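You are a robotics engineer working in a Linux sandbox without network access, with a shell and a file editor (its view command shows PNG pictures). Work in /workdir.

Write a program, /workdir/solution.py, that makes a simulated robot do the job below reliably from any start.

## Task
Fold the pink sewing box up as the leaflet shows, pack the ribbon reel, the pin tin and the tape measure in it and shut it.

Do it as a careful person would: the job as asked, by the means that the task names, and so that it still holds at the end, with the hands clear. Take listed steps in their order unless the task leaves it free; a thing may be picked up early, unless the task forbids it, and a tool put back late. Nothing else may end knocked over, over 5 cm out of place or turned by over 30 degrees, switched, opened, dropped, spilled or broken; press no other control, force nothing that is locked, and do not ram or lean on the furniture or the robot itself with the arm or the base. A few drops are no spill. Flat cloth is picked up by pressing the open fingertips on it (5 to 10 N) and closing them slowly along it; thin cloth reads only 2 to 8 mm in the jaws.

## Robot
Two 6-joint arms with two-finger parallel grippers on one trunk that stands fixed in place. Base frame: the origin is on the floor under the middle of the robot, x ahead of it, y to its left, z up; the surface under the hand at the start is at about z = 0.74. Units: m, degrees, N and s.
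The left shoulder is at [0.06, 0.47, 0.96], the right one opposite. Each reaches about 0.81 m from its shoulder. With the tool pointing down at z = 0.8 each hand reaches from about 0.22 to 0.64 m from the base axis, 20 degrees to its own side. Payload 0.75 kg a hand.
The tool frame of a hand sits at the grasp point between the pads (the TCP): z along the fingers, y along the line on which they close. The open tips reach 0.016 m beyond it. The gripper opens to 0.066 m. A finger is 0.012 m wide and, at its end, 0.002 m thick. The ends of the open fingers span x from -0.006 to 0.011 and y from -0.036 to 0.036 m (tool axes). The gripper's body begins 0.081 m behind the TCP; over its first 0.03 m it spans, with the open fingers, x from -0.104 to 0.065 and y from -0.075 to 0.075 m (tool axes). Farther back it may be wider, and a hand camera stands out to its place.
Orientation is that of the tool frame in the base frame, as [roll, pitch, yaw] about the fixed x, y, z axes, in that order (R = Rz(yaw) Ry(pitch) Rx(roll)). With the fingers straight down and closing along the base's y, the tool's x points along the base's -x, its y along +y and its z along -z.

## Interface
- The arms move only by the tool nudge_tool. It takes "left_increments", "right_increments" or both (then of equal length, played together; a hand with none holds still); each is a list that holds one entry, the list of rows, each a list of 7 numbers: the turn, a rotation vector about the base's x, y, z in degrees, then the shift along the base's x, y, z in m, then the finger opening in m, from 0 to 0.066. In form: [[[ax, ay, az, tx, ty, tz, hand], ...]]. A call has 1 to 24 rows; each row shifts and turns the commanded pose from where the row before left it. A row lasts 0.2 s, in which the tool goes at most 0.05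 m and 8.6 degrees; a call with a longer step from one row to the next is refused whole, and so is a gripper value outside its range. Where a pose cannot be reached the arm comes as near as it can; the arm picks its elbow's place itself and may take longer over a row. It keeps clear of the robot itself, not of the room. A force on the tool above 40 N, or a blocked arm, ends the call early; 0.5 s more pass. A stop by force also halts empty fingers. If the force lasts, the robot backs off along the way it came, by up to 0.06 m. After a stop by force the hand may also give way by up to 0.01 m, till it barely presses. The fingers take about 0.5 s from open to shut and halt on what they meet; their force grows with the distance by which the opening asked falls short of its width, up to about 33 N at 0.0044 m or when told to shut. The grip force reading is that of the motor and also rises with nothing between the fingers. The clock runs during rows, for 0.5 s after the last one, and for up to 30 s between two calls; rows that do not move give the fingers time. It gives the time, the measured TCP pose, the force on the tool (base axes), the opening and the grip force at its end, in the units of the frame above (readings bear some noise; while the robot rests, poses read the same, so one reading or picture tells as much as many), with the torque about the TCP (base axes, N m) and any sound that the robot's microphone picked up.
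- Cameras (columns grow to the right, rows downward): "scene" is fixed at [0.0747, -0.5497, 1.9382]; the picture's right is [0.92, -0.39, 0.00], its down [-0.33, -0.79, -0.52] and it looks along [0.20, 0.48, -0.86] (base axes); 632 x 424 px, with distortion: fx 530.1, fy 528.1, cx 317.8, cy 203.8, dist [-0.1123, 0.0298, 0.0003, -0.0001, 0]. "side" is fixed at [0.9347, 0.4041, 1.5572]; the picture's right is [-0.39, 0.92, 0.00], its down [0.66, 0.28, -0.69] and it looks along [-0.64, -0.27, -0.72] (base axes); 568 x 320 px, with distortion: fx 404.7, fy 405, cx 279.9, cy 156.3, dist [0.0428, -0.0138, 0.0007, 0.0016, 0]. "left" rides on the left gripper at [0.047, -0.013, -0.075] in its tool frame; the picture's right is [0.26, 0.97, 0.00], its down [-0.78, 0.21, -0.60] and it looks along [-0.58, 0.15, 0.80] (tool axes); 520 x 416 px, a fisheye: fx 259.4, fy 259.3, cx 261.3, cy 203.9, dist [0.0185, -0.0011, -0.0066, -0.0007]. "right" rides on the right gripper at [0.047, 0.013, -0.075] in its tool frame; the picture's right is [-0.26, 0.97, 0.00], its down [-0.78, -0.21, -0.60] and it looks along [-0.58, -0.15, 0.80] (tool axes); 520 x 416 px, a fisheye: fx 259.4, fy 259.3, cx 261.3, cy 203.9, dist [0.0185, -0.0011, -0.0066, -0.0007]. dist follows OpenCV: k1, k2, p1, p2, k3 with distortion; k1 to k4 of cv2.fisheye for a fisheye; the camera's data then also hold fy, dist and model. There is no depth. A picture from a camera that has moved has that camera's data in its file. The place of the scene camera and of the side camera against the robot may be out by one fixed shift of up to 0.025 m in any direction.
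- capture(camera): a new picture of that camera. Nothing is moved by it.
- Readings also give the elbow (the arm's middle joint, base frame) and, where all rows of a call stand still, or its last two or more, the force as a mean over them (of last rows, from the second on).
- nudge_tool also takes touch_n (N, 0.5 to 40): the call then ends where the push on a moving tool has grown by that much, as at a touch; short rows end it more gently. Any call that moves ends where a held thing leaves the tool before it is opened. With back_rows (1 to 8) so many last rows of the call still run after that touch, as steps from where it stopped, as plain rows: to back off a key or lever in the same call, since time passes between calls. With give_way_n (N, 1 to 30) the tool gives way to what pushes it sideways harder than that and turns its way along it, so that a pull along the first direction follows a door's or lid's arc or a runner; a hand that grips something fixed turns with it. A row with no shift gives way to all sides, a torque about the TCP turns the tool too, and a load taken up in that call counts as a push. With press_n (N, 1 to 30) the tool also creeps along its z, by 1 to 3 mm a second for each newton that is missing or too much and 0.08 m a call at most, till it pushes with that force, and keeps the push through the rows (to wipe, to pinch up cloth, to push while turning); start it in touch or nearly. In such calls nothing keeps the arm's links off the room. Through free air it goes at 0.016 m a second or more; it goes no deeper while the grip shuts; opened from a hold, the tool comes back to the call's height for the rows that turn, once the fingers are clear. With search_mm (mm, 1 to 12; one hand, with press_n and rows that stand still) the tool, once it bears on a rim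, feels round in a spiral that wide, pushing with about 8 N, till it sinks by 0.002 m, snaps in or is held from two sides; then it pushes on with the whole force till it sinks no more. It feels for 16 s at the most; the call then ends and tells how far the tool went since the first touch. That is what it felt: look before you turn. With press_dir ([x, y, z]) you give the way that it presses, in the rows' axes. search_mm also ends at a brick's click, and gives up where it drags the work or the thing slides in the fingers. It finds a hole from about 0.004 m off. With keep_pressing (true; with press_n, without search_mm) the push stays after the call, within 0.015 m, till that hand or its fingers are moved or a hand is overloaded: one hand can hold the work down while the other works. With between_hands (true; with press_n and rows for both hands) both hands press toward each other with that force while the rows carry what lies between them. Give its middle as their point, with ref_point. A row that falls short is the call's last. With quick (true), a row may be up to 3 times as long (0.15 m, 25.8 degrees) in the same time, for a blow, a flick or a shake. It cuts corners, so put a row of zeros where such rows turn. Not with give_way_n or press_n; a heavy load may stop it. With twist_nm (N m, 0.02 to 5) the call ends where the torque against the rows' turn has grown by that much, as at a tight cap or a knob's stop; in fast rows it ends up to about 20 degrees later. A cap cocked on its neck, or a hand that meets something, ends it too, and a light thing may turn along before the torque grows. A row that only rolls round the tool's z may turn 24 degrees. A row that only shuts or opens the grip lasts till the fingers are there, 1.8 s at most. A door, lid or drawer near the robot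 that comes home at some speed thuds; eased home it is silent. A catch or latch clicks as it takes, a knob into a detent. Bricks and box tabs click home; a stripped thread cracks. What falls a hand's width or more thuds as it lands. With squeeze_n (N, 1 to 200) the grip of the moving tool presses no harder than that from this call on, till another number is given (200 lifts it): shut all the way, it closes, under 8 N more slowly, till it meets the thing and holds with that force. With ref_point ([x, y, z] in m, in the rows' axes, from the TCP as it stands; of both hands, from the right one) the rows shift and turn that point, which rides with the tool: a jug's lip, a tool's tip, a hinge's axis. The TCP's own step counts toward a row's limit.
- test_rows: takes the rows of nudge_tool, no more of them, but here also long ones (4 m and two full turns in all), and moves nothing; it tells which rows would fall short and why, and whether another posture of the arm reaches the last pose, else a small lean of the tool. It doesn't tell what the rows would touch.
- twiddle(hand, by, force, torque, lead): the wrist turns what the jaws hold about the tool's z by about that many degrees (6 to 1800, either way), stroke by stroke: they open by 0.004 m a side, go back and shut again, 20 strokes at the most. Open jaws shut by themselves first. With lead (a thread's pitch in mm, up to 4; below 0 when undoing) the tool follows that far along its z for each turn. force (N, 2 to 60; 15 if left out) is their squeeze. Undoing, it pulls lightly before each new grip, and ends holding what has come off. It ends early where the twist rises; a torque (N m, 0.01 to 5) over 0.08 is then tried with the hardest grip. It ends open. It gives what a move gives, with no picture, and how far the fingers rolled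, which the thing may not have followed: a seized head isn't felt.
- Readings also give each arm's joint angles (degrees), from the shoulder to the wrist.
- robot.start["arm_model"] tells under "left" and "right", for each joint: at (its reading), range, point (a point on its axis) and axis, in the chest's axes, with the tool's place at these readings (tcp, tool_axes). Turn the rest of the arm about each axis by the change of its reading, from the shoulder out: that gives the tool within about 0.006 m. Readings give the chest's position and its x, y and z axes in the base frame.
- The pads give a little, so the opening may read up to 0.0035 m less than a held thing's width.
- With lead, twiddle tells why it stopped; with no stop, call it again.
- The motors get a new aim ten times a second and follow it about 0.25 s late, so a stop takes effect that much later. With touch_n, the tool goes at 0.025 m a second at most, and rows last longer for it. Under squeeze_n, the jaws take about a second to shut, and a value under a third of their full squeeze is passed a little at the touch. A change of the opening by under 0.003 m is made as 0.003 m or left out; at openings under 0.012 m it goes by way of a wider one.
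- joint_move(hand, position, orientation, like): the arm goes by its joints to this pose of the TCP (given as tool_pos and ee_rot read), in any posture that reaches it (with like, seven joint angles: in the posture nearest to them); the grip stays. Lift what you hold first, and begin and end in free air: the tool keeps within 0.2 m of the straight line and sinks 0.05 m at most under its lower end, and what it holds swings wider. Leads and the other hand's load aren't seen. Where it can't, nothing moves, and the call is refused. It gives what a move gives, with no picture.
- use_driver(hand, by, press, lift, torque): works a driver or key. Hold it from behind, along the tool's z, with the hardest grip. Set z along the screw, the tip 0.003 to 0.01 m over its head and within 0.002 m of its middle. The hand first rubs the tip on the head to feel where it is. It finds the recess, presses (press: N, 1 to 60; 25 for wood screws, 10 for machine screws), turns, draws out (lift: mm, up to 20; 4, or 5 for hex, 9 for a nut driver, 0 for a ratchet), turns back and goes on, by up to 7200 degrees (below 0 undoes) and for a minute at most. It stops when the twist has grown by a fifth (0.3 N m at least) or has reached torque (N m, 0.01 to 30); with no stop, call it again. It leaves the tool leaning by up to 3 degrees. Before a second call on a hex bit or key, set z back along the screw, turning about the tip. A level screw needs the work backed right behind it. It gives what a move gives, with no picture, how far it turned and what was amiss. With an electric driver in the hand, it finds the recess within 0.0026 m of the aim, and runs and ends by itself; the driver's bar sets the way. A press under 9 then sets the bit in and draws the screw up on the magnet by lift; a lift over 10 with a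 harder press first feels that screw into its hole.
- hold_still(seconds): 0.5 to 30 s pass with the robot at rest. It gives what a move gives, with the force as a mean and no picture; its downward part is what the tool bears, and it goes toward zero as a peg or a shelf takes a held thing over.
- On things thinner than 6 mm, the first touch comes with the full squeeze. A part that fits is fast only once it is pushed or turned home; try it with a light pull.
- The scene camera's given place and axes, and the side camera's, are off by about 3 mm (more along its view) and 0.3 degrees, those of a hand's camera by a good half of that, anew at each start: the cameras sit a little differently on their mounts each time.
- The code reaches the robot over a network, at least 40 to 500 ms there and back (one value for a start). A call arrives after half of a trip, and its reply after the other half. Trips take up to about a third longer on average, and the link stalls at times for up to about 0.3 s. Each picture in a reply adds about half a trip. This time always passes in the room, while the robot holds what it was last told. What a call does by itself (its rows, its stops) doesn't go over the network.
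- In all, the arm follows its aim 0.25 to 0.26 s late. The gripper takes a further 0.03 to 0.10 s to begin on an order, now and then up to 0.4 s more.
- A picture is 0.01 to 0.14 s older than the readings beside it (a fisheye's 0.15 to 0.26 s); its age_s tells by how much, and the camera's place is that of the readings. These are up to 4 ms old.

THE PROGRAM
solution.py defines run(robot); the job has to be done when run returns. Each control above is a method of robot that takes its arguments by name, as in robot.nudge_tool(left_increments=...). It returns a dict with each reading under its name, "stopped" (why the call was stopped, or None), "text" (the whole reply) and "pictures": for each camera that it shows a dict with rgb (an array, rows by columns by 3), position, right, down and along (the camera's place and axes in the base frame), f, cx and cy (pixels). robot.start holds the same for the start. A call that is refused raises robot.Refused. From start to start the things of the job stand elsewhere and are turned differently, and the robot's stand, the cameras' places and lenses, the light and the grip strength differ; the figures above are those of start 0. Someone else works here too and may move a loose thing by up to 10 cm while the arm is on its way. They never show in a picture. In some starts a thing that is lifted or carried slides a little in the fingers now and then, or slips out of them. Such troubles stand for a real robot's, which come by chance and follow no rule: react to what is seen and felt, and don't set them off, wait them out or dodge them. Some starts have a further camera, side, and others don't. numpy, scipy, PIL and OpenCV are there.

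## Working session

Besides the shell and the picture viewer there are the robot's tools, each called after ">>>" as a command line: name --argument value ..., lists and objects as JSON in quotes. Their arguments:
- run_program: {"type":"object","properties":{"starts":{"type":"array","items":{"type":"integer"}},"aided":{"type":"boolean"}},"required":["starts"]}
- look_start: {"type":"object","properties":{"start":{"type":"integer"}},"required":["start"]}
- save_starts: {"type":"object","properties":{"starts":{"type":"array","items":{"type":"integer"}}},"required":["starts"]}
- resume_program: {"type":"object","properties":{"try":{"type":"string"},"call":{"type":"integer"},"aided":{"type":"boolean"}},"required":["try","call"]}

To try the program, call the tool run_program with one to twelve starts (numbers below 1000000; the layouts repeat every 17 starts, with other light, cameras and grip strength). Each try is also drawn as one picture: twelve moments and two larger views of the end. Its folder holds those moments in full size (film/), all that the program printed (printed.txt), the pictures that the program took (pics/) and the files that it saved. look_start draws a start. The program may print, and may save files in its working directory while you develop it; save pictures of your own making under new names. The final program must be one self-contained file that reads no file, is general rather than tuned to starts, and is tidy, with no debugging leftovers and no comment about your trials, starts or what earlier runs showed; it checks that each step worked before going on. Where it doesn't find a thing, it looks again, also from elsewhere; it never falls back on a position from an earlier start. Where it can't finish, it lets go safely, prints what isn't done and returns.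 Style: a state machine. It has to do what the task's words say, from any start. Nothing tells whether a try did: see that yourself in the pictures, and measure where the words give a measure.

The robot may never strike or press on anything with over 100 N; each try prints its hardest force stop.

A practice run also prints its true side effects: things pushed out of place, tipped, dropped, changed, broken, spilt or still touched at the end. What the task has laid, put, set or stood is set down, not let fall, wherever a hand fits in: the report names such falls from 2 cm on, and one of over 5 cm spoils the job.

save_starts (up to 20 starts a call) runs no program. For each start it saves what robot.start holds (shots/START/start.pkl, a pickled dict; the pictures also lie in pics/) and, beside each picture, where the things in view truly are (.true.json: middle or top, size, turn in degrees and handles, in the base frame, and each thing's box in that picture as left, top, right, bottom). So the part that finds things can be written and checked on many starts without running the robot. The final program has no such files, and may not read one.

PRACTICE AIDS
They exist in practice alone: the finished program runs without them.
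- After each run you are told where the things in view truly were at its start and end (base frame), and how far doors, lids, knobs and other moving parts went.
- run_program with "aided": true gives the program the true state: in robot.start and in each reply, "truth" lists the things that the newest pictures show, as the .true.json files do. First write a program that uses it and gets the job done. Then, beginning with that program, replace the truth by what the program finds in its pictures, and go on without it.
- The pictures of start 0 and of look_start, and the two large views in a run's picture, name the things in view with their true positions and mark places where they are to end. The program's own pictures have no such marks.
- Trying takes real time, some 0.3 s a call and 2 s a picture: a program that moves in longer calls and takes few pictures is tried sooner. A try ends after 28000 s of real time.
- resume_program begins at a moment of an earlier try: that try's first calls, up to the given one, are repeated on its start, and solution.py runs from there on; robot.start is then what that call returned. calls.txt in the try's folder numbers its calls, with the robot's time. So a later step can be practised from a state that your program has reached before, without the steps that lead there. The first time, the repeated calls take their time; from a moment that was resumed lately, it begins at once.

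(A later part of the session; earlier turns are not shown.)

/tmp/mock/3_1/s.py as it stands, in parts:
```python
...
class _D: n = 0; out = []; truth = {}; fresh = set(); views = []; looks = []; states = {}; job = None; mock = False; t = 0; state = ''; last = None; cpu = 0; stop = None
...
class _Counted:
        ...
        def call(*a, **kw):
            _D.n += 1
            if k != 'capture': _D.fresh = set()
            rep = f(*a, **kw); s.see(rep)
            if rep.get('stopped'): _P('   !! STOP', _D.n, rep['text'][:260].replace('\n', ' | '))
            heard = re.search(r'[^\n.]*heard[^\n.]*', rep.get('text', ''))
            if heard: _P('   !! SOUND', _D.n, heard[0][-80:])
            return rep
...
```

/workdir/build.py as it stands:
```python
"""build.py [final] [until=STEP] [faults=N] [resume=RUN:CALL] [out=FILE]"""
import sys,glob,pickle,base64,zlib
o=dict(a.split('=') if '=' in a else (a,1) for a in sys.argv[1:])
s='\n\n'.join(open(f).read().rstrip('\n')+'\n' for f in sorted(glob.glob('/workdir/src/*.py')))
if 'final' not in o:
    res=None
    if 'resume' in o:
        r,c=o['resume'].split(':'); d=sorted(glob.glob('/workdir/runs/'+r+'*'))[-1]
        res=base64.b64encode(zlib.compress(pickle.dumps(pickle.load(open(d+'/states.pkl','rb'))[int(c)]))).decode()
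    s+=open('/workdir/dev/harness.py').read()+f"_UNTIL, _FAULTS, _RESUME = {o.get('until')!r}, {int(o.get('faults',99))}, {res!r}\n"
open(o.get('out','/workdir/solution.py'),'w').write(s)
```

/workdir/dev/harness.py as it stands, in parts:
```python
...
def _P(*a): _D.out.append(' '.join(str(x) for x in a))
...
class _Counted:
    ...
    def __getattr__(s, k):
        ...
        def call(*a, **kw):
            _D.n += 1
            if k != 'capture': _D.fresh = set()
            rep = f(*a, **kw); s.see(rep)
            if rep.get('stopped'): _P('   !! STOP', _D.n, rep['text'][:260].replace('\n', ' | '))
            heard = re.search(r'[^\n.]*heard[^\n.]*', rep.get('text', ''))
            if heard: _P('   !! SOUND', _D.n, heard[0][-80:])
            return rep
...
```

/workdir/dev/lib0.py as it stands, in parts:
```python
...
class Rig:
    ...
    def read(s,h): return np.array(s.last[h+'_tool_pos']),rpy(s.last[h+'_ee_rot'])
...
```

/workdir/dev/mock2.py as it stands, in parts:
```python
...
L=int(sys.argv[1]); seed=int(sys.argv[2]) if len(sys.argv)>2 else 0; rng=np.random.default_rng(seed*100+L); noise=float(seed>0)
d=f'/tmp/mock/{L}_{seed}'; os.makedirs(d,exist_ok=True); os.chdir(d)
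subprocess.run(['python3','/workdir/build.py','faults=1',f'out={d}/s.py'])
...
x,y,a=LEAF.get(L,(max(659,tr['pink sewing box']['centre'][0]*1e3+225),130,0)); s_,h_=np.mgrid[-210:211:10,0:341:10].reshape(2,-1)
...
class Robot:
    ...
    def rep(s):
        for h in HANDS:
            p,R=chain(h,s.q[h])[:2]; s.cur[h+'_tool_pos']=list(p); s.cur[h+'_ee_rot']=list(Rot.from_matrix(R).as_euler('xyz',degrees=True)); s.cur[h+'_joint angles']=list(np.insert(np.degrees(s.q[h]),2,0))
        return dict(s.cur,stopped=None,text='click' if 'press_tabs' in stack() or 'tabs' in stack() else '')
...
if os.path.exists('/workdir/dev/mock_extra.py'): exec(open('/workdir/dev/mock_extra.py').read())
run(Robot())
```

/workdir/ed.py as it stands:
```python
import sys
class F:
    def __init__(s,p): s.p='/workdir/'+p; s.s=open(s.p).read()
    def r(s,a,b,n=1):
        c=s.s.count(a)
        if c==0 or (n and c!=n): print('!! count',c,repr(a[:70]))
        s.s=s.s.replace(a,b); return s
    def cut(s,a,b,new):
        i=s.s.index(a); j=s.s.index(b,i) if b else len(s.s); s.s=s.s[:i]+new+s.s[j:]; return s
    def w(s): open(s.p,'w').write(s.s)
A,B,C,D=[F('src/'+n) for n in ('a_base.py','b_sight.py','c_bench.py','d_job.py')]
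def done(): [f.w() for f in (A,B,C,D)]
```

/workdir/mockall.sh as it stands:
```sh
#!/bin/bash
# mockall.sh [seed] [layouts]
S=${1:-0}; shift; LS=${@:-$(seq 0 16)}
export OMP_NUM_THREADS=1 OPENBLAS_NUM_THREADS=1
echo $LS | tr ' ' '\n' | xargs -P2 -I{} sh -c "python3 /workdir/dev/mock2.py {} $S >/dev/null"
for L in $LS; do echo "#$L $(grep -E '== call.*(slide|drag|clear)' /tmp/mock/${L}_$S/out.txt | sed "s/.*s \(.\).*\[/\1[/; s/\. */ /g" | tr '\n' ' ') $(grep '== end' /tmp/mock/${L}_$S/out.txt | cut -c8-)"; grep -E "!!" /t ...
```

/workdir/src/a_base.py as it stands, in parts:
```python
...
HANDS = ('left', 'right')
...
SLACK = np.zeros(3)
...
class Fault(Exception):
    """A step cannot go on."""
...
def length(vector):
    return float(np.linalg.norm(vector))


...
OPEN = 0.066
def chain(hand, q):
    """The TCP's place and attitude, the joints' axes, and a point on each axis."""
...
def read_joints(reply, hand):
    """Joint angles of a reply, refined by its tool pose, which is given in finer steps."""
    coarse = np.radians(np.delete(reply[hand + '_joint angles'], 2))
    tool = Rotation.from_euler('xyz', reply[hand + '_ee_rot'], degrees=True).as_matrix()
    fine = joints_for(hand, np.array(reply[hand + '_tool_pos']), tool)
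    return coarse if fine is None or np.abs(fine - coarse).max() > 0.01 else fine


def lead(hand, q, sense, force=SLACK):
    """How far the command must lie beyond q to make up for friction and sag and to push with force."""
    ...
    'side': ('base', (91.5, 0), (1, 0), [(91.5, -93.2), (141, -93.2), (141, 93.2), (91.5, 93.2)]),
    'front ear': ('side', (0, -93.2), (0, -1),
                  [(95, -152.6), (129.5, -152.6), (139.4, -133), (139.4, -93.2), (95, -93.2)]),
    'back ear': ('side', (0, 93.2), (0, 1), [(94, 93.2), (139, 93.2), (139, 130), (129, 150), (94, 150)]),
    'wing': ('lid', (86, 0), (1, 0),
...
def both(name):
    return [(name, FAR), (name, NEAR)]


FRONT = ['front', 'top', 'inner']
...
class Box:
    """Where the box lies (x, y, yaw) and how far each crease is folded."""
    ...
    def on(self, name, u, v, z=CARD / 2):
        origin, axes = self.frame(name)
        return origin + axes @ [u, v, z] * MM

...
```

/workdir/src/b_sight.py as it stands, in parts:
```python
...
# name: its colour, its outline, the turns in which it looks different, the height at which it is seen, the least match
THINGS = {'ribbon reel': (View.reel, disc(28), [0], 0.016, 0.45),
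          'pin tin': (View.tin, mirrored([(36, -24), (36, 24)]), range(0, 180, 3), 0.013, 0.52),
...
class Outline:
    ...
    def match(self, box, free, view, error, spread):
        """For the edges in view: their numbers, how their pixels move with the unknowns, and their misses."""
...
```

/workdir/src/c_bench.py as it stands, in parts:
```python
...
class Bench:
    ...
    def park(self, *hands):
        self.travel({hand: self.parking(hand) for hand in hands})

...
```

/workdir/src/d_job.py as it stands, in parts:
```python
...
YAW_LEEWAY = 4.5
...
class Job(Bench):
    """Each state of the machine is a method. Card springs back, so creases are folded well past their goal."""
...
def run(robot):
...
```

```bash
cd /workdir && cat > dev/fmap.py <<'E'
import sys
XS=eval(sys.argv[1]); YS=eval(sys.argv[2]); WS=eval(sys.argv[3]); ONLY=sys.argv[4:] ; sys.argv=['x','3']
src=open('/workdir/dev/mock2.py').read().replace("run(Robot())","").replace("/tmp/mock/{L}_{seed}","/tmp/mock/map{XS[0]}")
exec(src)
leaf=cKDTree([[9,9,9]]); TRAY=Box((9,9,0))
S=dict.fromkeys(both('side'),81); BE=dict.fromkeys(both('back ear'),88); FE=dict.fromkeys(both('front ear'),80); W={**S,**BE,**FE,**dict.fromkeys(FRONT,90)}; U={**W,'back':39,'lid':8}; WG=dict.fromkeys(both('wing'),86)
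E0=dict.fromkeys(both('front ear')+both('back ear'),-12)
STEPS=[('cr-',('crease',-1),{}),('cr+',('crease',1),{}),('s+',('side',1),{}),('s-',('side',-1),{('side',1):85}),('be',('ears','back ear'),{**E0,**S}),('fe',('ears','front ear'),{**E0,**S,**BE}),('sq+',('square',1),{**S,**BE,**FE}),('fr',('front',),{**S,**BE,**FE}),('kn',('knee',),{**S,**BE,**FE,'front':46,'top':7}),('wr',('wrap',),{**S,**BE,**FE,'front':28,'top':50}),('ba',('back',),W),('w+',('wing',1),U),('w-',('wing',-1),U),('fl',('flap',),{**U,**WG}),('pk',('pack','ribbon reel'),{**U,**WG,'flap':70}),('sh',('shut',),{**U,**WG,'flap':70})]
if ONLY: STEPS=[s for s in STEPS if s[0] in ONLY]
print('                      ',''.join('%-8s'%s[0] for s in STEPS))
for X in XS:
 for y in YS:
  for yaw in WS:
    row=''
    for nm,state,ang in STEPS:
        _D.out=[]; job=Job(_Counted(Robot())); job.box=Box((X,y,yaw),ang); job.homes['box']=np.array([0.46,0.1,0]); job.places={'ribbon reel':np.array([0.45,-0.35,0]),'tray':np.array([0.45,-0.35,0])}; job.park(*HANDS); job.tries[state]+=1
        try: getattr(job,state[0])(*state[1:])
        except Fault as e: row+='%-8s'%'X'; continue
        m=[re.search(r'\] (-?\d+) (\w+) cpu',l) for l in _D.out if 'choose' in l and 'vantage' not in l]; m=min((int(x[1]),x[2]) for x in m)
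        row+='%-8s'%((('.' if m[0]>=8 else '%d%s'%(m[0],m[1][:3]))+'!'*any('WARN' in l for l in _D.out)))
    print('%.3f %.3f yaw %3d   '%(X,y,yaw),row,flush=True)
E
(python3 dev/fmap.py "[0.355,0.37]" "[0.11,0.13,0.15]" "[-4,2,8]" be fe sq+ fr kn > /tmp/m1 2>&1 &  python3 dev/fmap.py "[0.385,0.40]" "[0.11,0.13,0.15]" "[-4,2,8]" be fe sq+ fr kn > /tmp/m2 2>&1; wait); cat /tmp/m1 /tmp/m2
```

```text
                       be      fe      sq+     fr      kn      
0.355 0.110 yaw  -4    7sta    .       .       .       .       
0.355 0.110 yaw   2    .       5thi    .       .       .       
0.355 0.110 yaw   8    1sta    .       .       .       .       
0.355 0.130 yaw  -4    7sta    6han    .       6str    .       
0.355 0.130 yaw   2    .       0han    .       6str    7rea    
0.355 0.130 yaw   8    1sta    .       .       .       .       
0.355 0.150 yaw  -4    7sta    7sta    .       3han    .       
0.355 0.150 yaw   2    .       .       .       4han    .       
0.355 0.150 yaw   8    1sta    -1str   .       .       .       
0.370 0.110 yaw  -4    .       5han    .       .       3rea    
0.370 0.110 yaw   2    7sta    .       .       .       .       
0.370 0.110 yaw   8    7sta    .       .       .       7thi    
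0.370 0.130 yaw  -4    .       .       .       .       .       
0.370 0.130 yaw   2    7sta    .       .       .       4rea    
0.370 0.130 yaw   8    7sta    3sho    .       .       .       
0.370 0.150 yaw  -4    .       .       .       .       .       
0.370 0.150 yaw   2    7sta    .       .       5str    .       
0.370 0.150 yaw   8    7sta    X       .       6han    7rea    
                       be      fe      sq+     fr      kn      
0.385 0.110 yaw  -4    .       .       .       .       7thi    
0.385 0.110 yaw   2    .       .       .       .       .       
0.385 0.110 yaw   8    .       .       .       .       2rea    
0.385 0.130 yaw  -4    .       .       .       .       .       
0.385 0.130 yaw   2    .       .       .       .       7str    
0.385 0.130 yaw   8    .       X       .       .       .       
0.385 0.150 yaw  -4    .       .       .       7han    .       
0.385 0.150 yaw   2    .       -2rea   .       .       .       
0.385 0.150 yaw   8    .       X       .       .       .       
0.400 0.110 yaw  -4    .       .       .       .       7thi    
0.400 0.110 yaw   2    .       .       .       .       7thi    
0.400 0.110 yaw   8    .       -1rea   .       .       -2rea   
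0.400 0.130 yaw  -4    .       .       .       .       6rea    
0.400 0.130 yaw   2    .       1sho    .       .       7thi    
0.400 0.130 yaw   8    .       X       .       .       .       
0.400 0.150 yaw  -4    .       .       .       6han    .       
0.400 0.150 yaw   2    .       -2sho   .       .       .       
0.400 0.150 yaw   8    .       X       .       .       .       
```

```bash
cd /workdir && (python3 dev/fmap.py "[0.345,0.365]" "[0.11,0.14,0.17]" "[-9,-5,-1,3]" be fe sq+ fr kn > /tmp/m1 2>&1 &  python3 dev/fmap.py "[0.385,0.405]" "[0.11,0.14,0.17]" "[-9,-5,-1,3]" be fe sq+ fr kn > /tmp/m2 2>&1; wait); cat /tmp/m1 /tmp/m2; grep -h "== call.*slide.* 3\. *\]" runs/05[04]_*/out.txt runs/049_*/out.txt | sed 's/.*slide//' | sort | uniq -c
```

```text
                       be      fe      sq+     fr      kn      
0.345 0.110 yaw  -9    7sta    X       .       6han    .       
0.345 0.110 yaw  -5    7sta    -2sta!  .       .       .       
0.345 0.110 yaw  -1    2sta    2han    .       .       3rea    
0.345 0.110 yaw   3    -2sta!  .       .       .       -1rea   
0.345 0.140 yaw  -9    7sta    X       .       4str    .       
0.345 0.140 yaw  -5    7sta    -2sta!  .       4han    .       
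0.345 0.140 yaw  -1    2sta    6sta    .       5han    .       
0.345 0.140 yaw   3    -2sta!  .       .       7han    .       
0.345 0.170 yaw  -9    7sta    X       .       1str    .       
0.345 0.170 yaw  -5    7sta    -2rea!  .       4han    .       
0.345 0.170 yaw  -1    2sta    2rea    .       6han    .       
0.345 0.170 yaw   3    -2sta!  7rea    .       6han    .       
0.365 0.110 yaw  -9    .       .       .       3han    .       
0.365 0.110 yaw  -5    .       .       .       .       7rea    
0.365 0.110 yaw  -1    7sta    .       .       .       7str    
0.365 0.110 yaw   3    7sta    .       .       .       .       
0.365 0.140 yaw  -9    .       7sta    .       .       .       
0.365 0.140 yaw  -5    .       .       .       7str    .       
0.365 0.140 yaw  -1    7sta    .       .       7str    .       
0.365 0.140 yaw   3    7sta    .       .       6str    .       
0.365 0.170 yaw  -9    .       3sta    .       .       .       
0.365 0.170 yaw  -5    .       3sta    .       4han    .       
0.365 0.170 yaw  -1    7sta    .       .       0han    .       
0.365 0.170 yaw   3    7sta    -1str   .       4thi    .       
                       be      fe      sq+     fr      kn      
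0.385 0.110 yaw  -9    .       .       .       .       .       
0.385 0.110 yaw  -5    .       .       .       .       3rea    
0.385 0.110 yaw  -1    .       .       .       .       7thi    
0.385 0.110 yaw   3    .       .       .       .       .       
0.385 0.140 yaw  -9    .       .       .       .       .       
0.385 0.140 yaw  -5    .       .       .       .       .       
0.385 0.140 yaw  -1    .       .       .       .       .       
0.385 0.140 yaw   3    .       3sho    .       .       6str    
0.385 0.170 yaw  -9    .       .       .       .       .       
0.385 0.170 yaw  -5    .       .       .       .       .       
0.385 0.170 yaw  -1    .       -1rea   .       5str    .       
0.385 0.170 yaw   3    .       -3str   .       4str    .       
0.405 0.110 yaw  -9    .       .       .       7han    .       
0.405 0.110 yaw  -5    .       .       .       .       7thi    
0.405 0.110 yaw  -1    .       .       .       .       7thi    
0.405 0.110 yaw   3    .       .       .       .       7thi    
0.405 0.140 yaw  -9    .       .       .       7han    .       
0.405 0.140 yaw  -5    .       .       .       7str    .       
0.405 0.140 yaw  -1    .       2sho    .       .       6rea    
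0.405 0.140 yaw   3    .       -4str   .       .       7thi    
0.405 0.170 yaw  -9    .       .       .       .       .       
0.405 0.170 yaw  -5    .       -1rea   .       7rea    .       
0.405 0.170 yaw  -1    .       -3sho   .       .       .       
0.405 0.170 yaw   3    .       X       .       4han    .       
     12  [360. 135.   3.]
      1  [366.5 135.    3. ]
      2  [366.8 135.    3. ]
      1  [370. 135.   3.]
      2  [370.7 135.    3. ]
      2  [371.3 135.    3. ]
     17  [385. 135.   3.]
      2  [385.7 140.    3. ]
      2  [385.9 140.    3. ]
      1  [393.8 135.    3. ]
      1  [395.3 135.    3. ]
```

```bash
cd /workdir && cat > dev/slides.py <<'E'
import sys,glob,re,numpy as np
np.set_printoptions(precision=1,suppress=True)
rows=[]
for g in sys.argv[1:]:
  for f in sorted(glob.glob(f'runs/{g}_*/out.txt')):
    last=None;goal=None
    for l in open(f):
        m=re.search(r'== call.*slide \[(.*)\]',l)
        if m: goal=np.array(m[1].split(),float)
        m=re.search(r'(LOOK|sight).*? \((-?\d+ -?\d+ -?[\d.]+)\)',l)
        if m:
            now=np.array(m[2].split(),float)
            if goal is not None: rows.append((f[5:17],goal-last,goal-now)); goal=None
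            last=now
for n,a,b in sorted(rows,key=lambda r:np.hypot(*r[1][:2])):
    if np.hypot(*a[:2])<26: print(n,a,'->',b)
b=np.array([r[2] for r in rows]); print(len(rows),'miss pct',np.percentile(np.hypot(b[:,0],b[:,1]),[50,75,90,100]),np.percentile(abs(b[:,2]),[50,75,90,100]))
E
python3 dev/slides.py 049 050 054
```

```text
054_start70/ [-0.5  0.  26.3] -> [41.5  0.  12. ]
050_start53/ [ 0.2  1.  26.4] -> [43.2 -2.  11.8]
049_start38/ [ 1.  -1.  -4.5] -> [-5.  -1.  -1.6]
054_start74/ [0.  2.  5.8] -> [10.   1.   2.2]
049_start40/ [0.4 2.  5. ] -> [8.4 1.  2. ]
050_start63/ [-1.8 -1.   4.6] -> [5.2 2.  1.8]
050_start62/ [ 3.2 -1.   6. ] -> [7.2 1.  1.6]
049_start50/ [-4.2  2.   6.4] -> [8.8 0.  2.5]
049_start50/ [-4.2  3.   5.2] -> [6.8 1.  2. ]
050_start67/ [-3.7  4.   4.6] -> [5.3 2.  1.6]
054_start76/ [-0.3  8.  -8.2] -> [-14.3   2.   -3.8]
050_start60/ [-5.   8.  -5.6] -> [-12.    1.   -2.7]
050_start59/ [-5.7  9.  -8.3] -> [-16.7   1.   -4.1]
050_start53/ [-9.   8.  -7.7] -> [-19.    0.   -4.9]
054_start75/ [ -0.4 -13.  -14.9] -> [-18.4  -2.   -3.9]
049_start47/ [-13.   -1.   -4.9] -> [ 2.   4.  -2.5]
054_start70/ [-7.  11.  -7.1] -> [-17.    1.   -4.1]
054_start76/ [-14.3   2.   -3.8] -> [-1.3  1.  -3. ]
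054_start65/ [-14.3   4.    0.2] -> [0.7 1.  1. ]
050_start64/ [15.   0.  -0.6] -> [-2.   1.  -1.4]
049_start41/ [  0.2 -15.  -15. ] -> [-20.8  -5.   -6. ]
054_start73/ [-10.5  11.   -8.5] -> [-9.5  1.  -1.8]
049_start47/ [-15.2   3.   -2.5] -> [ 0.8  1.  -0.8]
050_start53/ [15.2  4.   2.8] -> [-1.8 -1.   0.5]
050_start65/ [-15.1   5.   -1.3] -> [ 0.9  0.  -0.1]
050_start61/ [-0.4 16.  13.1] -> [21.6  2.   5.8]
050_start64/ [  4.7 -16.    1.9] -> [ 2.7 -2.   1.5]
050_start59/ [-16.7   1.   -4.1] -> [-0.7  2.  -2.6]
049_start38/ [-16.    5.   -9.3] -> [-21.    1.   -5.9]
049_start49/ [-15.    8.   -7.2] -> [ 2.   4.  -3.4]
054_start70/ [-17.    1.   -4.1] -> [ 2.   3.  -1.3]
054_start68/ [-16.9  -4.    0.1] -> [4.1 2.  1.9]
049_start49/ [17.   4.   5.3] -> [1.  1.  1.8]
050_start61/ [  9.  -15.    3.8] -> [0.  0.  1.6]
054_start70/ [17.5  2.   2.5] -> [-2.5  2.   0.1]
049_start39/ [ 14.8 -10.    3.8] -> [ 1.8 -2.   1.4]
054_start83/ [-16.    8.   -7.2] -> [ 3.   3.  -3.4]
050_start53/ [-18.    1.    2.3] -> [1.  3.  2.9]
054_start70/ [-18.   -1.    1.9] -> [1.  2.  2.5]
050_start51/ [-18.2  -2.   -1.3] -> [4.8 2.  0.9]
054_start73/ [ 10.5 -15.    3.4] -> [ 2.5 -4.   2.2]
054_start75/ [-18.4  -2.   -3.9] -> [-1.4  2.  -1.9]
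049_start39/ [-14.2  12.   -9. ] -> [-23.2   0.   -6. ]
050_start51/ [-17.    8.   -9.5] -> [-24.    2.   -5.6]
049_start47/ [19.   0.  -0.6] -> [ 0.   1.  -1.3]
050_start53/ [-19.    0.   -4.9] -> [ 0.   1.  -1.4]
049_start40/ [ 16.4 -10.    4.8] -> [-0.6  0.   2.3]
054_start75/ [ 15. -12.   5.] -> [ 1.  -4.   2.7]
049_start47/ [-18.    7.  -10.3] -> [-20.    1.   -3.9]
054_start83/ [18.9  5.   5.9] -> [-1.1  1.   1.3]
054_start55/ [-17.   10.  -10.3] -> [-23.   -1.   -5.9]
049_start47/ [-20.    1.   -3.9] -> [-2.   3.  -2.7]
050_start67/ [ -1.7 -20.    1.8] -> [1.3 2.  1.5]
054_start68/ [-18.    9.   -9.9] -> [-23.    1.   -4.7]
054_start55/ [-14.5 -14.    2.9] -> [-1.5 -2.   2.1]
050_start64/ [-18.   10.   -9.3] -> [-26.    1.   -4.1]
054_start74/ [ 18.  -10.    5.8] -> [-1.   0.   2.5]
054_start65/ [ 17.7 -11.    4.7] -> [-0.3  1.   2.2]
054_start74/ [20.  -6.   5.5] -> [2.  0.  2.8]
049_start38/ [-21.    1.   -5.9] -> [ 3.   6.  -2.4]
050_start65/ [ 18.9 -10.    4.5] -> [1.9 0.  2. ]
049_start41/ [-20.8  -5.   -6. ] -> [ 2.2  4.  -2.2]
050_start61/ [21.6  2.   5.8] -> [0.6 0.  0.5]
050_start63/ [ 15.  -16.    4.3] -> [ 2.  -1.   2.3]
050_start62/ [22.  -4.   4.8] -> [ 2.  -4.   2.5]
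050_start63/ [ 20.2 -10.    5.6] -> [ 0.2 -4.   2.3]
050_start59/ [16.  16.   0.6] -> [ 0.   2.  -0.7]
050_start60/ [15.  17.   4.1] -> [0.  2.  2.2]
054_start55/ [-23.   -1.   -5.9] -> [ 3.   3.  -2.2]
054_start68/ [-23.    1.   -4.7] -> [ 1.   3.  -1.3]
049_start39/ [-23.2   0.   -6. ] -> [-0.2  4.  -2.5]
054_start60/ [ 14.8 -18.    3.6] -> [ 1.8 -2.   1.9]
054_start76/ [16.  17.   0.8] -> [ 4.   2.  -0.6]
054_start70/ [22.  -8.   4.9] -> [0.  2.  1.7]
050_start51/ [-24.    2.   -5.6] -> [ 1.   3.  -1.7]
049_start40/ [ 22.  -10.    6.6] -> [-3.   2.   2.6]
050_start54/ [ 12.  -21.    4.7] -> [12.  -4.   3.1]
054_start69/ [ 13.  -21.    4.8] -> [13.  -2.   3.3]
054_start83/ [24.9  1.   3.1] -> [ 1.9 -2.   0.1]
054_start71/ [-0.3 25.  -3.1] -> [-2.3  3.  -1.9]
054_start68/ [25.   1.   0.9] -> [ 0.   0.  -1.6]
211 miss pct [ 4.6 16.9 26.  55.6] [ 2.5  4.2  5.9 13.4]
```

```bash
cd /workdir && for f in runs/05[04]_*/out.txt runs/049_*/out.txt; do echo "$(echo $f | cut -c6-17) $(awk '/== call.* back *$/{print last; exit} /LOOK/{last=$0}' $f | grep -oE '\([0-9 .-]+\) d') $(awk '/== call.* wrap/{p=1} p' $f | grep choose | grep -v vantage | sed -E 's/.*choose ([a-z_]+).*\] (-?[0-9]+) ([a-z]+) cpu.*/\2 \1:\3/' | awk '$1<5' | sort -n | uniq | head -3 | tr '\n' ' ')"; done | sort -k2
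```

```text
050_start55/  
054_start71/  
049_start38/ (369 58 7.7) d 
054_start55/ (372 55 7.7) d 
050_start51/ (378 67 8.4) d 4 hold_down:hand 
050_start64/ (380 53 10.3) d 
049_start47/ (383 53 9.3) d 
054_start69/ (389 55 12.8) d 
054_start68/ (389 63 10.8) d 
050_start54/ (392 57 13.5) d 
049_start39/ (396 54 13.8) d 
054_start73/ (396 55 12.8) d 
050_start60/ (397 55 11.8) d 
050_start59/ (398 53 13.9) d 
054_start60/ (399 54 13.6) d 
050_start53/ (400 62 13.8) d 2 plan_carry:things 
049_start49/ (401 44 13.6) d -1 plan_carry:things 4 hold_down:hand 
050_start63/ (401 53 13.8) d 3 hold_down:things 
054_start76/ (402 53 13.5) d 
049_start35/ (403 46 12.8) d 3 hold_down:hand 
054_start70/ (403 51 14.4) d 
049_start41/ (403 53 15.2) d 
054_start75/ (403 57 13.6) d 4 plan_carry:reach 
050_start62/ (403 83 13.8) d -0 plan_carry:reach 
054_start83/ (404 52 14.4) d 2 wing:elbow 
049_start40/ (405 49 12.7) d 2 hold_down:things 
054_start74/ (406 56 13.8) d 
054_start65/ (408 61 12.5) d 3 plan_carry:things 
050_start61/ (409 50 14.5) d 4 hold_down:hand 
050_start65/ (415 61 16.5) d 4 plan_carry:things 
050_start67/ (419 60 15.1) d 3 plan_carry:things 
049_start50/ (420 64 13.1) d 2 plan_carry:things 3 hold_down:hand 3 plan_carry:things 
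```

```bash
cd /workdir && grep -h "choose plan_carry" runs/049_start49/out.txt runs/050_start62/out.txt runs/049_start50/out.txt runs/050_start53/out.txt| cut -c1-120; grep -E "find " runs/049_start49/out.txt | cut -c1-140 | head -8; sed -n 1,130p src/b_sight.py
```

```text
   choose plan_carry<pack:1611 right [-154 20 -16 38 205] 6 reach cpu 1.6 
   choose plan_carry<pack:1618 right [-154 20 -16 38 205] 6 reach cpu 1.7 
   choose plan_carry<pack:1611 right [288 12 -34 -25 185] -1 things cpu 0.1 !! TIGHT
   choose plan_carry<pack:1618 right [291 12 -34 -25 185] -1 things cpu 0.1 !! TIGHT
   choose plan_carry<pack:1611 right [-177 24 43 -20 195] -1 things cpu 0.3 !! TIGHT
   choose plan_carry<pack:1618 right [-177 24 43 -20 195] -1 things cpu 0.3 !! TIGHT
   choose plan_carry<pack:1611 right [-163 20 -34 -17 185] 7 things cpu 0.5 
   choose plan_carry<pack:1618 right [-163 20 -34 -17 185] 7 things cpu 0.6 
   choose plan_carry<pack:1611 right [273 36 37 -12 195] 5 things cpu 0.0 
   choose plan_carry<pack:1618 right [270 36 37 -12 195] 5 things cpu 0.0 
   choose plan_carry<pack:1611 right [-147 28 -10 38 220] -0 reach cpu 0.3 !! TIGHT
   choose plan_carry<pack:1618 right [-147 28 -10 38 220] -0 reach cpu 0.3 !! TIGHT
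   choose plan_carry<pack:1611 right [-188 32 37 -12 195] 3 things cpu 0.5 
   choose plan_carry<pack:1618 right [-189 32 37 -12 195] 3 things cpu 0.5 
   choose plan_carry<pack:1611 right [240 16 -34 -25 185] 7 things cpu 0.0 
   choose plan_carry<pack:1618 right [243 16 -34 -25 185] 7 things cpu 0.0 
   choose plan_carry<pack:1611 right [-168 32 -16 46 250] 2 things cpu 0.5 
   choose plan_carry<pack:1618 right [-168 32 -16 46 250] 2 things cpu 0.5 
   choose plan_carry<pack:1611 right [-189 36 43 -20 180] 7 things cpu 0.5 
   choose plan_carry<pack:1618 right [-189 36 43 -20 180] 7 things cpu 0.5 
   choose plan_carry<pack:1611 right [264 12 -34 -25 185] 10 things cpu 0.0 
   choose plan_carry<pack:1618 right [261 12 -34 -25 185] 10 things cpu 0.0 
   choose plan_carry<pack:1611 right [-174 28 -10 46 250] 5 things cpu 0.3 
   choose plan_carry<pack:1618 right [-174 28 -10 46 250] 5 things cpu 0.3 
   choose plan_carry<pack:1611 right [-89 32 -4 38 235] 2 things cpu 0.4 !! TIGHT
   choose plan_carry<pack:1618 right [-89 32 -4 38 235] 2 things cpu 0.4 !! TIGHT
  find ribbon reel v16 [ 490. -256.    0.] truth (array([ 492., -251.,  753.]), -86.0, 0)
  find pin tin v16 [ 407. -277.  108.] truth (array([ 409., -272.,  753.]), -72.0, 0)
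  find tape measure v16 [ 325. -298.    0.] truth (array([ 328., -295.,  753.]), -66.0, 0)
  find tray v17 [ 407.3 -277.   105. ] truth (array([ 409., -272.,  744.]), -76.0, 0)
  find ribbon reel v161 [ 489. -257.    0.] truth (array([ 492., -251.,  753.]), -86.0, 0)
  find ribbon reel v162 [ 490. -256.    0.] truth (array([ 492., -251.,  753.]), -86.0, 0)
  find ribbon reel v163 [384.7  73.4   0. ] truth (array([382.,  76., 752.]), -75.0, 0)
  find pin tin v164 [ 406. -277.  108.] truth (array([ 409., -272.,  753.]), -72.0, 0)
# ---------------------------------------------------------------- pictures

CARD_TINT = np.array([0.23, 0.19])
WORKPLACE = np.mgrid[0.26:0.6:0.006, -0.36:0.6:0.006, TABLE:1].reshape(3, 1, -1).transpose(1, 2, 0)


def sample(image, pixels):
    return cv2.remap(image, pixels.astype(np.float32), None, cv2.INTER_LINEAR)


def table_tint(tints, guess):
    """The table's tint, near the guess. Without one, it is the common tint that has the card's pink beside it."""
    if guess is None:
        tree, trials = cKDTree(tints), tints[::20]
        own, pink = (tree.query_ball_point(trials + step, reach, return_length=True)
                     for step, reach in ((0, 0.05), (CARD_TINT, 0.08)))
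        guess = trials[np.argmax(own * (pink + len(tints) / 20))]
    for _ in range(2):
        guess = np.median([guess, *tints[np.linalg.norm(tints - guess, axis=1) < 0.06]], axis=0)
    return guess


class View:
    """A picture, its camera's pose, and how far that pose may be out (m, rad)."""

    def __init__(self, picture, white=None, pose=None, doubt=(0.015, 0.006)):
        self.lens, self.doubt = picture, np.repeat(doubt, 3)
        self.origin, self.axes = pose or self.stated_pose(picture)
        colour = cv2.GaussianBlur(np.asarray(picture['rgb'], np.float32), (0, 0), 0.7) + 3
        tint, pixels = np.log(colour[..., ::2] / colour[..., 1:2]), self.project(WORKPLACE)
        self.light, self.glare = colour.max(2), colour.min(2) > 190
        self.white = table_tint(sample(tint, pixels)[np.abs(sample(self.light, pixels) - 160) < 90], white)
        # Colours are logarithms of ratios to green, with the table top as white.
        self.red, self.blue = (tint[..., k] - np.float32(self.white[k]) for k in (0, 1))
        clipped = (colour[..., 0] > 250) & (colour[..., 1] < 240)
        self.red[clipped] = np.maximum(self.red, np.abs(self.blue))[clipped]
        self.pink = self.red + self.blue
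        self.clear = (cv2.dilate(self.light, np.ones((5, 5))) > 40).astype(np.float32)

    @staticmethod
    def stated_pose(picture):
        left, _, right = np.linalg.svd(np.column_stack([picture[key] for key in ('right', 'down', 'along')]))
        return np.array(picture['position'], float), left @ right

    def project(self, points, error=np.zeros(6)):
        lens, k = self.lens, self.lens['dist']
        x, y, z = np.moveaxis((points - self.origin - error[:3]) @ rotation(error[3:]) @ self.axes, -1, 0)
        radius = np.hypot(x, y) + 1e-12
        angle = np.arctan2(radius, z)
        if lens['model'] == 'fisheye':
            scale = angle * np.polyval([*k[3::-1], 1], np.minimum(angle, 1.3) ** 2) / radius
            x, y = x * scale, y * scale
        else:
            scale = np.tan(np.minimum(angle, 1.3)) / radius
            x, y = x * scale, y * scale
            square = np.minimum(x * x + y * y, 1.2)
            scale = np.polyval([k[4], k[1], k[0], 1], square)
            x, y = (x * scale + 2 * k[2] * x * y + k[3] * (square + 2 * x * x),
                    y * scale + 2 * k[3] * x * y + k[2] * (square + 2 * y * y))
        return np.stack([lens['cx'] + lens['f'] * x, lens['cy'] + lens['fy'] * y], -1)

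    def hide(self, arm, own):
        """Marks what an arm covers; of the arm that bears the camera, only the fingers are in view."""
        place, tool = arm.pose()
        body, *fingers = np.split(hand_cloud(dict(p=place, R=tool, gap=arm.gap)), [len(BODY), -len(FINGER)])
        parts = [finger[k:k + 12] for finger in fingers for k in range(0, len(FINGER) - 6, 6)]
        if not own:
            shoulder, elbow, wrist = chain(arm.hand, arm.q + arm.offset)[3][1:4]
            joints = np.vstack([np.linspace(shoulder, elbow, 10), np.linspace(elbow, wrist, 10)])
            parts += [body] + [joint + cage(*[(-26, 26)] * 3) * MM for joint in joints]
        for part in parts:
            if ((part - self.origin) @ self.axes[:, 2]).mean() > 0:
                hull = cv2.convexHull(self.project(part).astype(np.int32))
                cv2.fillConvexPoly(self.clear, hull, 0)
                cv2.polylines(self.clear, [hull], True, 0, 5)

    def from_above(self, image, middle, reach, cell, height):
        """The image laid on a square of the level plane, zero where it is hidden; rows go along y."""
        ticks = np.arange(-round(reach / cell), round(reach / cell) + 1) * cell
        x, y = np.meshgrid(middle[0] + ticks, middle[1] + ticks)
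        return sample(np.float32(image) * self.clear, self.project(np.stack([x, y, np.full_like(x, height)], -1)))

    def card(self):
        return np.where((self.pink > 0.22) & (self.blue > 0) & (self.red > 0), 1.0, -1.0) * (self.light > 50)

    def reel(self):
        return np.clip((-self.pink - 0.25) / 0.12, -1, 1) - 2 * (self.red > -0.08) * (self.pink < -0.25)

    def tin(self):
        return np.clip((np.minimum(self.blue - self.red, 2 * self.blue) - 0.55) / 0.15, -1, 1)

    def tape(self):
        return np.clip(np.minimum(self.red - 0.11, 0.01 - self.blue) / 0.08, -1, 1)

    def tray(self):
        grey = np.clip((self.blue - self.red - 0.14) / 0.06 - 5 * self.glare, -1, 1)
        return np.maximum.reduce([grey, self.reel(), self.tape()])


def find_shape(score, outline, middle, cell, yaws, margin):
    """Where an outline (mm) best covers a map's positive cells: (share of a full match, x, y, yaw)."""
    outline, ring = np.array(outline) * MM / cell, int(margin * MM / cell)
    half, best = int(np.linalg.norm(outline, axis=1).max()) + ring + 2, (-np.inf,)
    for yaw in yaws:
        shape = np.zeros((2 * half + 1,) * 2, np.uint8)
        cv2.fillPoly(shape, [np.int32(np.round(16 * (outline @ about(UP, yaw)[:2, :2].T + half)))], 1, shift=4)
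        kernel = np.float32(2.0 * shape - cv2.dilate(shape, cv2.getStructuringElement(2, (2 * ring + 1,) * 2)))
        match = cv2.filter2D(np.float32(score), -1, kernel, borderType=cv2.BORDER_CONSTANT) / np.abs(kernel).sum()
        peak = np.array(cv2.minMaxLoc(cv2.GaussianBlur(match, (0, 0), 0.004 / cell))[3])
        best = max(best, (float(match.max()), *(peak - len(score) // 2) * cell + middle[:2], yaw))
    return best


def disc(radius):
    return [radius * heading(angle)[:2] for angle in range(0, 360, 15)]


# name: its colour, its outline, the turns in which it looks different, the height at which it is seen, the least match
THINGS = {'ribbon reel': (View.reel, disc(28), [0], 0.016, 0.45),
          'pin tin': (View.tin, mirrored([(36, -24), (36, 24)]), range(0, 180, 3), 0.013, 0.52),
          'tape measure': (View.tape, disc(27), [0], 0.013, 0.6),
          'tray': (View.tray, mirrored([(65, -130), (65, 130)]), range(0, 180, 3), 0.007, 0.6)}
NOTIONS = {'ribbon reel': 0.052, 'pin tin': 0.044, 'tape measure': 0.05}  # their widths in the jaws
TRAY_FLOOR, TRAY_RIM, NOTION_HEIGHT = 0.004, 0.009, 0.019


def footprint(name, place, height=TABLE, growth=1):
    return growth * filled(THINGS[name][1]) * [MM, MM, 0] @ about(UP, place[2]).T + [*place[:2], height]
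```

```bash
cd /workdir && cat > _e.py <<'E'
from ed import *
A.r('''class Fault(Exception):
    """A step cannot go on."""
''','''class Fault(Exception):
    """A step cannot go on."""


class Cramped(Fault):
    """A hand has no room for a step where the box now lies."""
''')
A.r('''        self.offset = np.zeros(6)
        self.sense = np.zeros(6)
        self.bias = (np.zeros(3), np.eye(3))
        self.force = SLACK
        self.q = read_joints(reply, hand)
        self.aim = self.q
        self.command = chain(hand, self.q)[:2]
        self.gap = float(np.clip(reply[hand + '_opening'], 0, OPEN))
''','''        self.offset = np.zeros(6)
        self.sense = np.zeros(6)
        self.force = SLACK
        self.q = read_joints(reply, hand)
        self.aim = self.q
        self.gap = float(np.clip(reply[hand + '_opening'], 0, OPEN))
        self.rest_at(self.q)

    def rest_at(self, q):
        """At the start and after a stop, the robot holds the arm where it is and itself makes up for most of the sag."""
        self.command = chain(self.hand, q)[:2]
        self.bias = self.beyond(q + 0.8 * lead(self.hand, q, 0))

    def beyond(self, q):
        tcp, tool = chain(self.hand, q)[:2]
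        return self.command[0] - tcp, tool.T @ self.command[1]
''')
A.r('''        tcp, tool = chain(self.hand, self.q + lead(self.hand, self.q, self.sense))[:2]
        self.bias = (self.command[0] - tcp, tool.T @ self.command[1])
''','''        self.bias = self.beyond(self.q + lead(self.hand, self.q, self.sense))
''')
A.r('''                arm.command = chain(hand, arm.q if hand in plans else before[hand])[:2]
''','''                arm.rest_at(arm.q if hand in plans else before[hand])
''')
A.r("raise Fault(f'the {self.arm.hand} hand has no room')","raise Cramped(f'the {self.arm.hand} hand has no room')")
D.r('''            return np.array([np.clip(0.385, x - 0.1, max(x + 0.012, 0.36)), 0.135, 3]), 228
''','''            x = np.clip(0.382, x - 0.1, max(x + 0.012, 0.36))
            return np.array([x, 0.13, np.interp(x, [0.36, 0.4], [1, -3])]), 228
''')
D.r('''        self.goal = self.settled = self.carried = None
''','''        self.goal = self.settled = self.carried = None
        self.cramped = False
''')
D.r('''    if length(miss[:2]) > 0.014 * leeway or abs(miss[2]) > YAW_LEEWAY * leeway or under_stand:
        job.settled = None
''','''    if length(miss[:2]) > 0.014 * leeway or abs(miss[2]) > YAW_LEEWAY * leeway or under_stand or job.cramped:
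        job.settled, job.cramped = None, False
''')
D.r('''            print(f'{step}: {fault}')
            state = ('recover',)
''','''            print(f'{step}: {fault}')
            state, job.cramped = ('recover',), isinstance(fault, Cramped)
''')
done()
E
python3 _e.py; python3 - <<'E'
p='/workdir/dev/harness.py'; s=open(p).read()
s=s.replace("""            heard = re.search""","""            odd = [l for l in rep.get('text', '').split('\\n') if l.strip() and not re.match(r'(time_s|left_|right_|chest |truth)', l) and 'heard' not in l]
            if odd and k != 'capture' and not rep.get('stopped'): _P('   ?? TEXT', _D.n, ' | '.join(odd)[:240])
            heard = re.search""")
open(p,'w').write(s)
E
N=8 ./mockall.sh 1 2>&1 | grep -v "notion right\|arrive<shut" | cut -c1-230
```

```text
#0 d[ 443 -214 -49 ] s[375 125 10 ] s[355 125 10 ] s[375 125 10 ] s[360 130 1 ] s[380 60 11 2] d[ 443 -184 -49 ]  call 277 826s cpu 9 (340 191 9.0)
#1 s[434 125 10 ] s[394 125 10 ] s[434 125 10 ] s[382 130 -1 2] s[400 50 15 ]  call 258 759s cpu 6 (434 162 10.0)
#2 s[386 125 10 ] s[382 130 -1 2] s[400 50 15 ]  call 256 757s cpu 7 (386 127 -16.0)
#3 s[462 125 10 ] s[422 125 10 ] s[462 125 10 ] s[382 130 -1 2] s[400 50 15 ]  call 265 778s cpu 6 (462 97 13.0)
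#4 s[375 125 10 ] s[341 125 10 ] s[375 125 10 ] s[360 130 1 ] s[366 50 8 6]  call 265 796s cpu 7 (326 126 20.0)
 WARN arrive<ears {'leaflet left': 12}
#5 s[375 125 10 ] s[367 130 0 3] s[395 50 14 1]  call 255 757s cpu 6 (355 100 15.0)
 WARN arrive<ears {'box right': 4}
#6 d[ 435 -234 65 ] s[477 125 10 ] s[437 125 10 ] s[477 125 10 ] s[382 130 -1 2] s[400 60 15 ] c[408 9  69 2  12 2] d[ 435 -164 65 ]  call 275 809s cpu 7 (477 201 -2.0)
 WARN arrive<clear {'box right': 2}
 WARN travel<look<clear {'box right': 3}
#7 s[439 125 10 ] s[399 125 10 ] s[439 125 10 ] s[382 130 -1 2] s[400 50 15 ]  call 261 774s cpu 6 (439 140 25.0)
#8 s[375 125 10 ] s[367 130 0 3] s[395 50 14 1]  call 254 753s cpu 7 (355 109 9.0)
#9 s[375 125 10 ] s[367 130 0 3] s[395 50 14 1]  call 256 767s cpu 8 (355 49 -3.0)
#10 s[453 125 10 ] s[413 125 10 ] s[453 125 10 ] s[382 130 -1 2] s[400 50 15 ]  call 258 759s cpu 7 (453 109 -3.0)
#11 s[459 125 10 ] s[419 125 10 ] s[459 125 10 ] s[382 130 -1 2] s[400 70 15 ]  call 260 768s cpu 7 (459 173 -8.0)
#12 s[446 125 10 ] s[406 125 10 ] s[446 125 10 ] s[382 130 -1 2] s[400 50 15 ]  call 259 761s cpu 6 (446 192 -2.0)
#13 s[375 125 10 ] s[362 130 0 8] s[390 50 13 1]  call 264 787s cpu 8 (350 156 28.0)
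 WARN arrive<ears {'box right': 4}
#14 s[478 135 10 ] s[438 130 10 ] s[478 135 10 ] s[382 145 -1 2] s[400 65 15 ]  call 258 758s cpu 6 (478 197 -1.0)
#15 s[404 125 10 ] s[375 125 10 ] s[404 125 10 ] s[382 130 -1 2] s[400 50 15 ]  call 259 764s cpu 6 (404 82 -2.0)
#16 d[ 434 -243 -123 ] s[500 125 10 ] s[460 125 10 ] s[500 125 10 ] s[400 130 -3 ] s[420 60 15 ] c[421 9 130 14 1] d[ 434 -118 -123 ]  call 274 811s cpu 7 (500 267 -9.0)
 WARN arrive<clear {'box right': 2}
 WARN travel<look<clear {'box right': 3}
```

```bash
cd /workdir && python3 build.py faults=8
```

```text
(no output)
```

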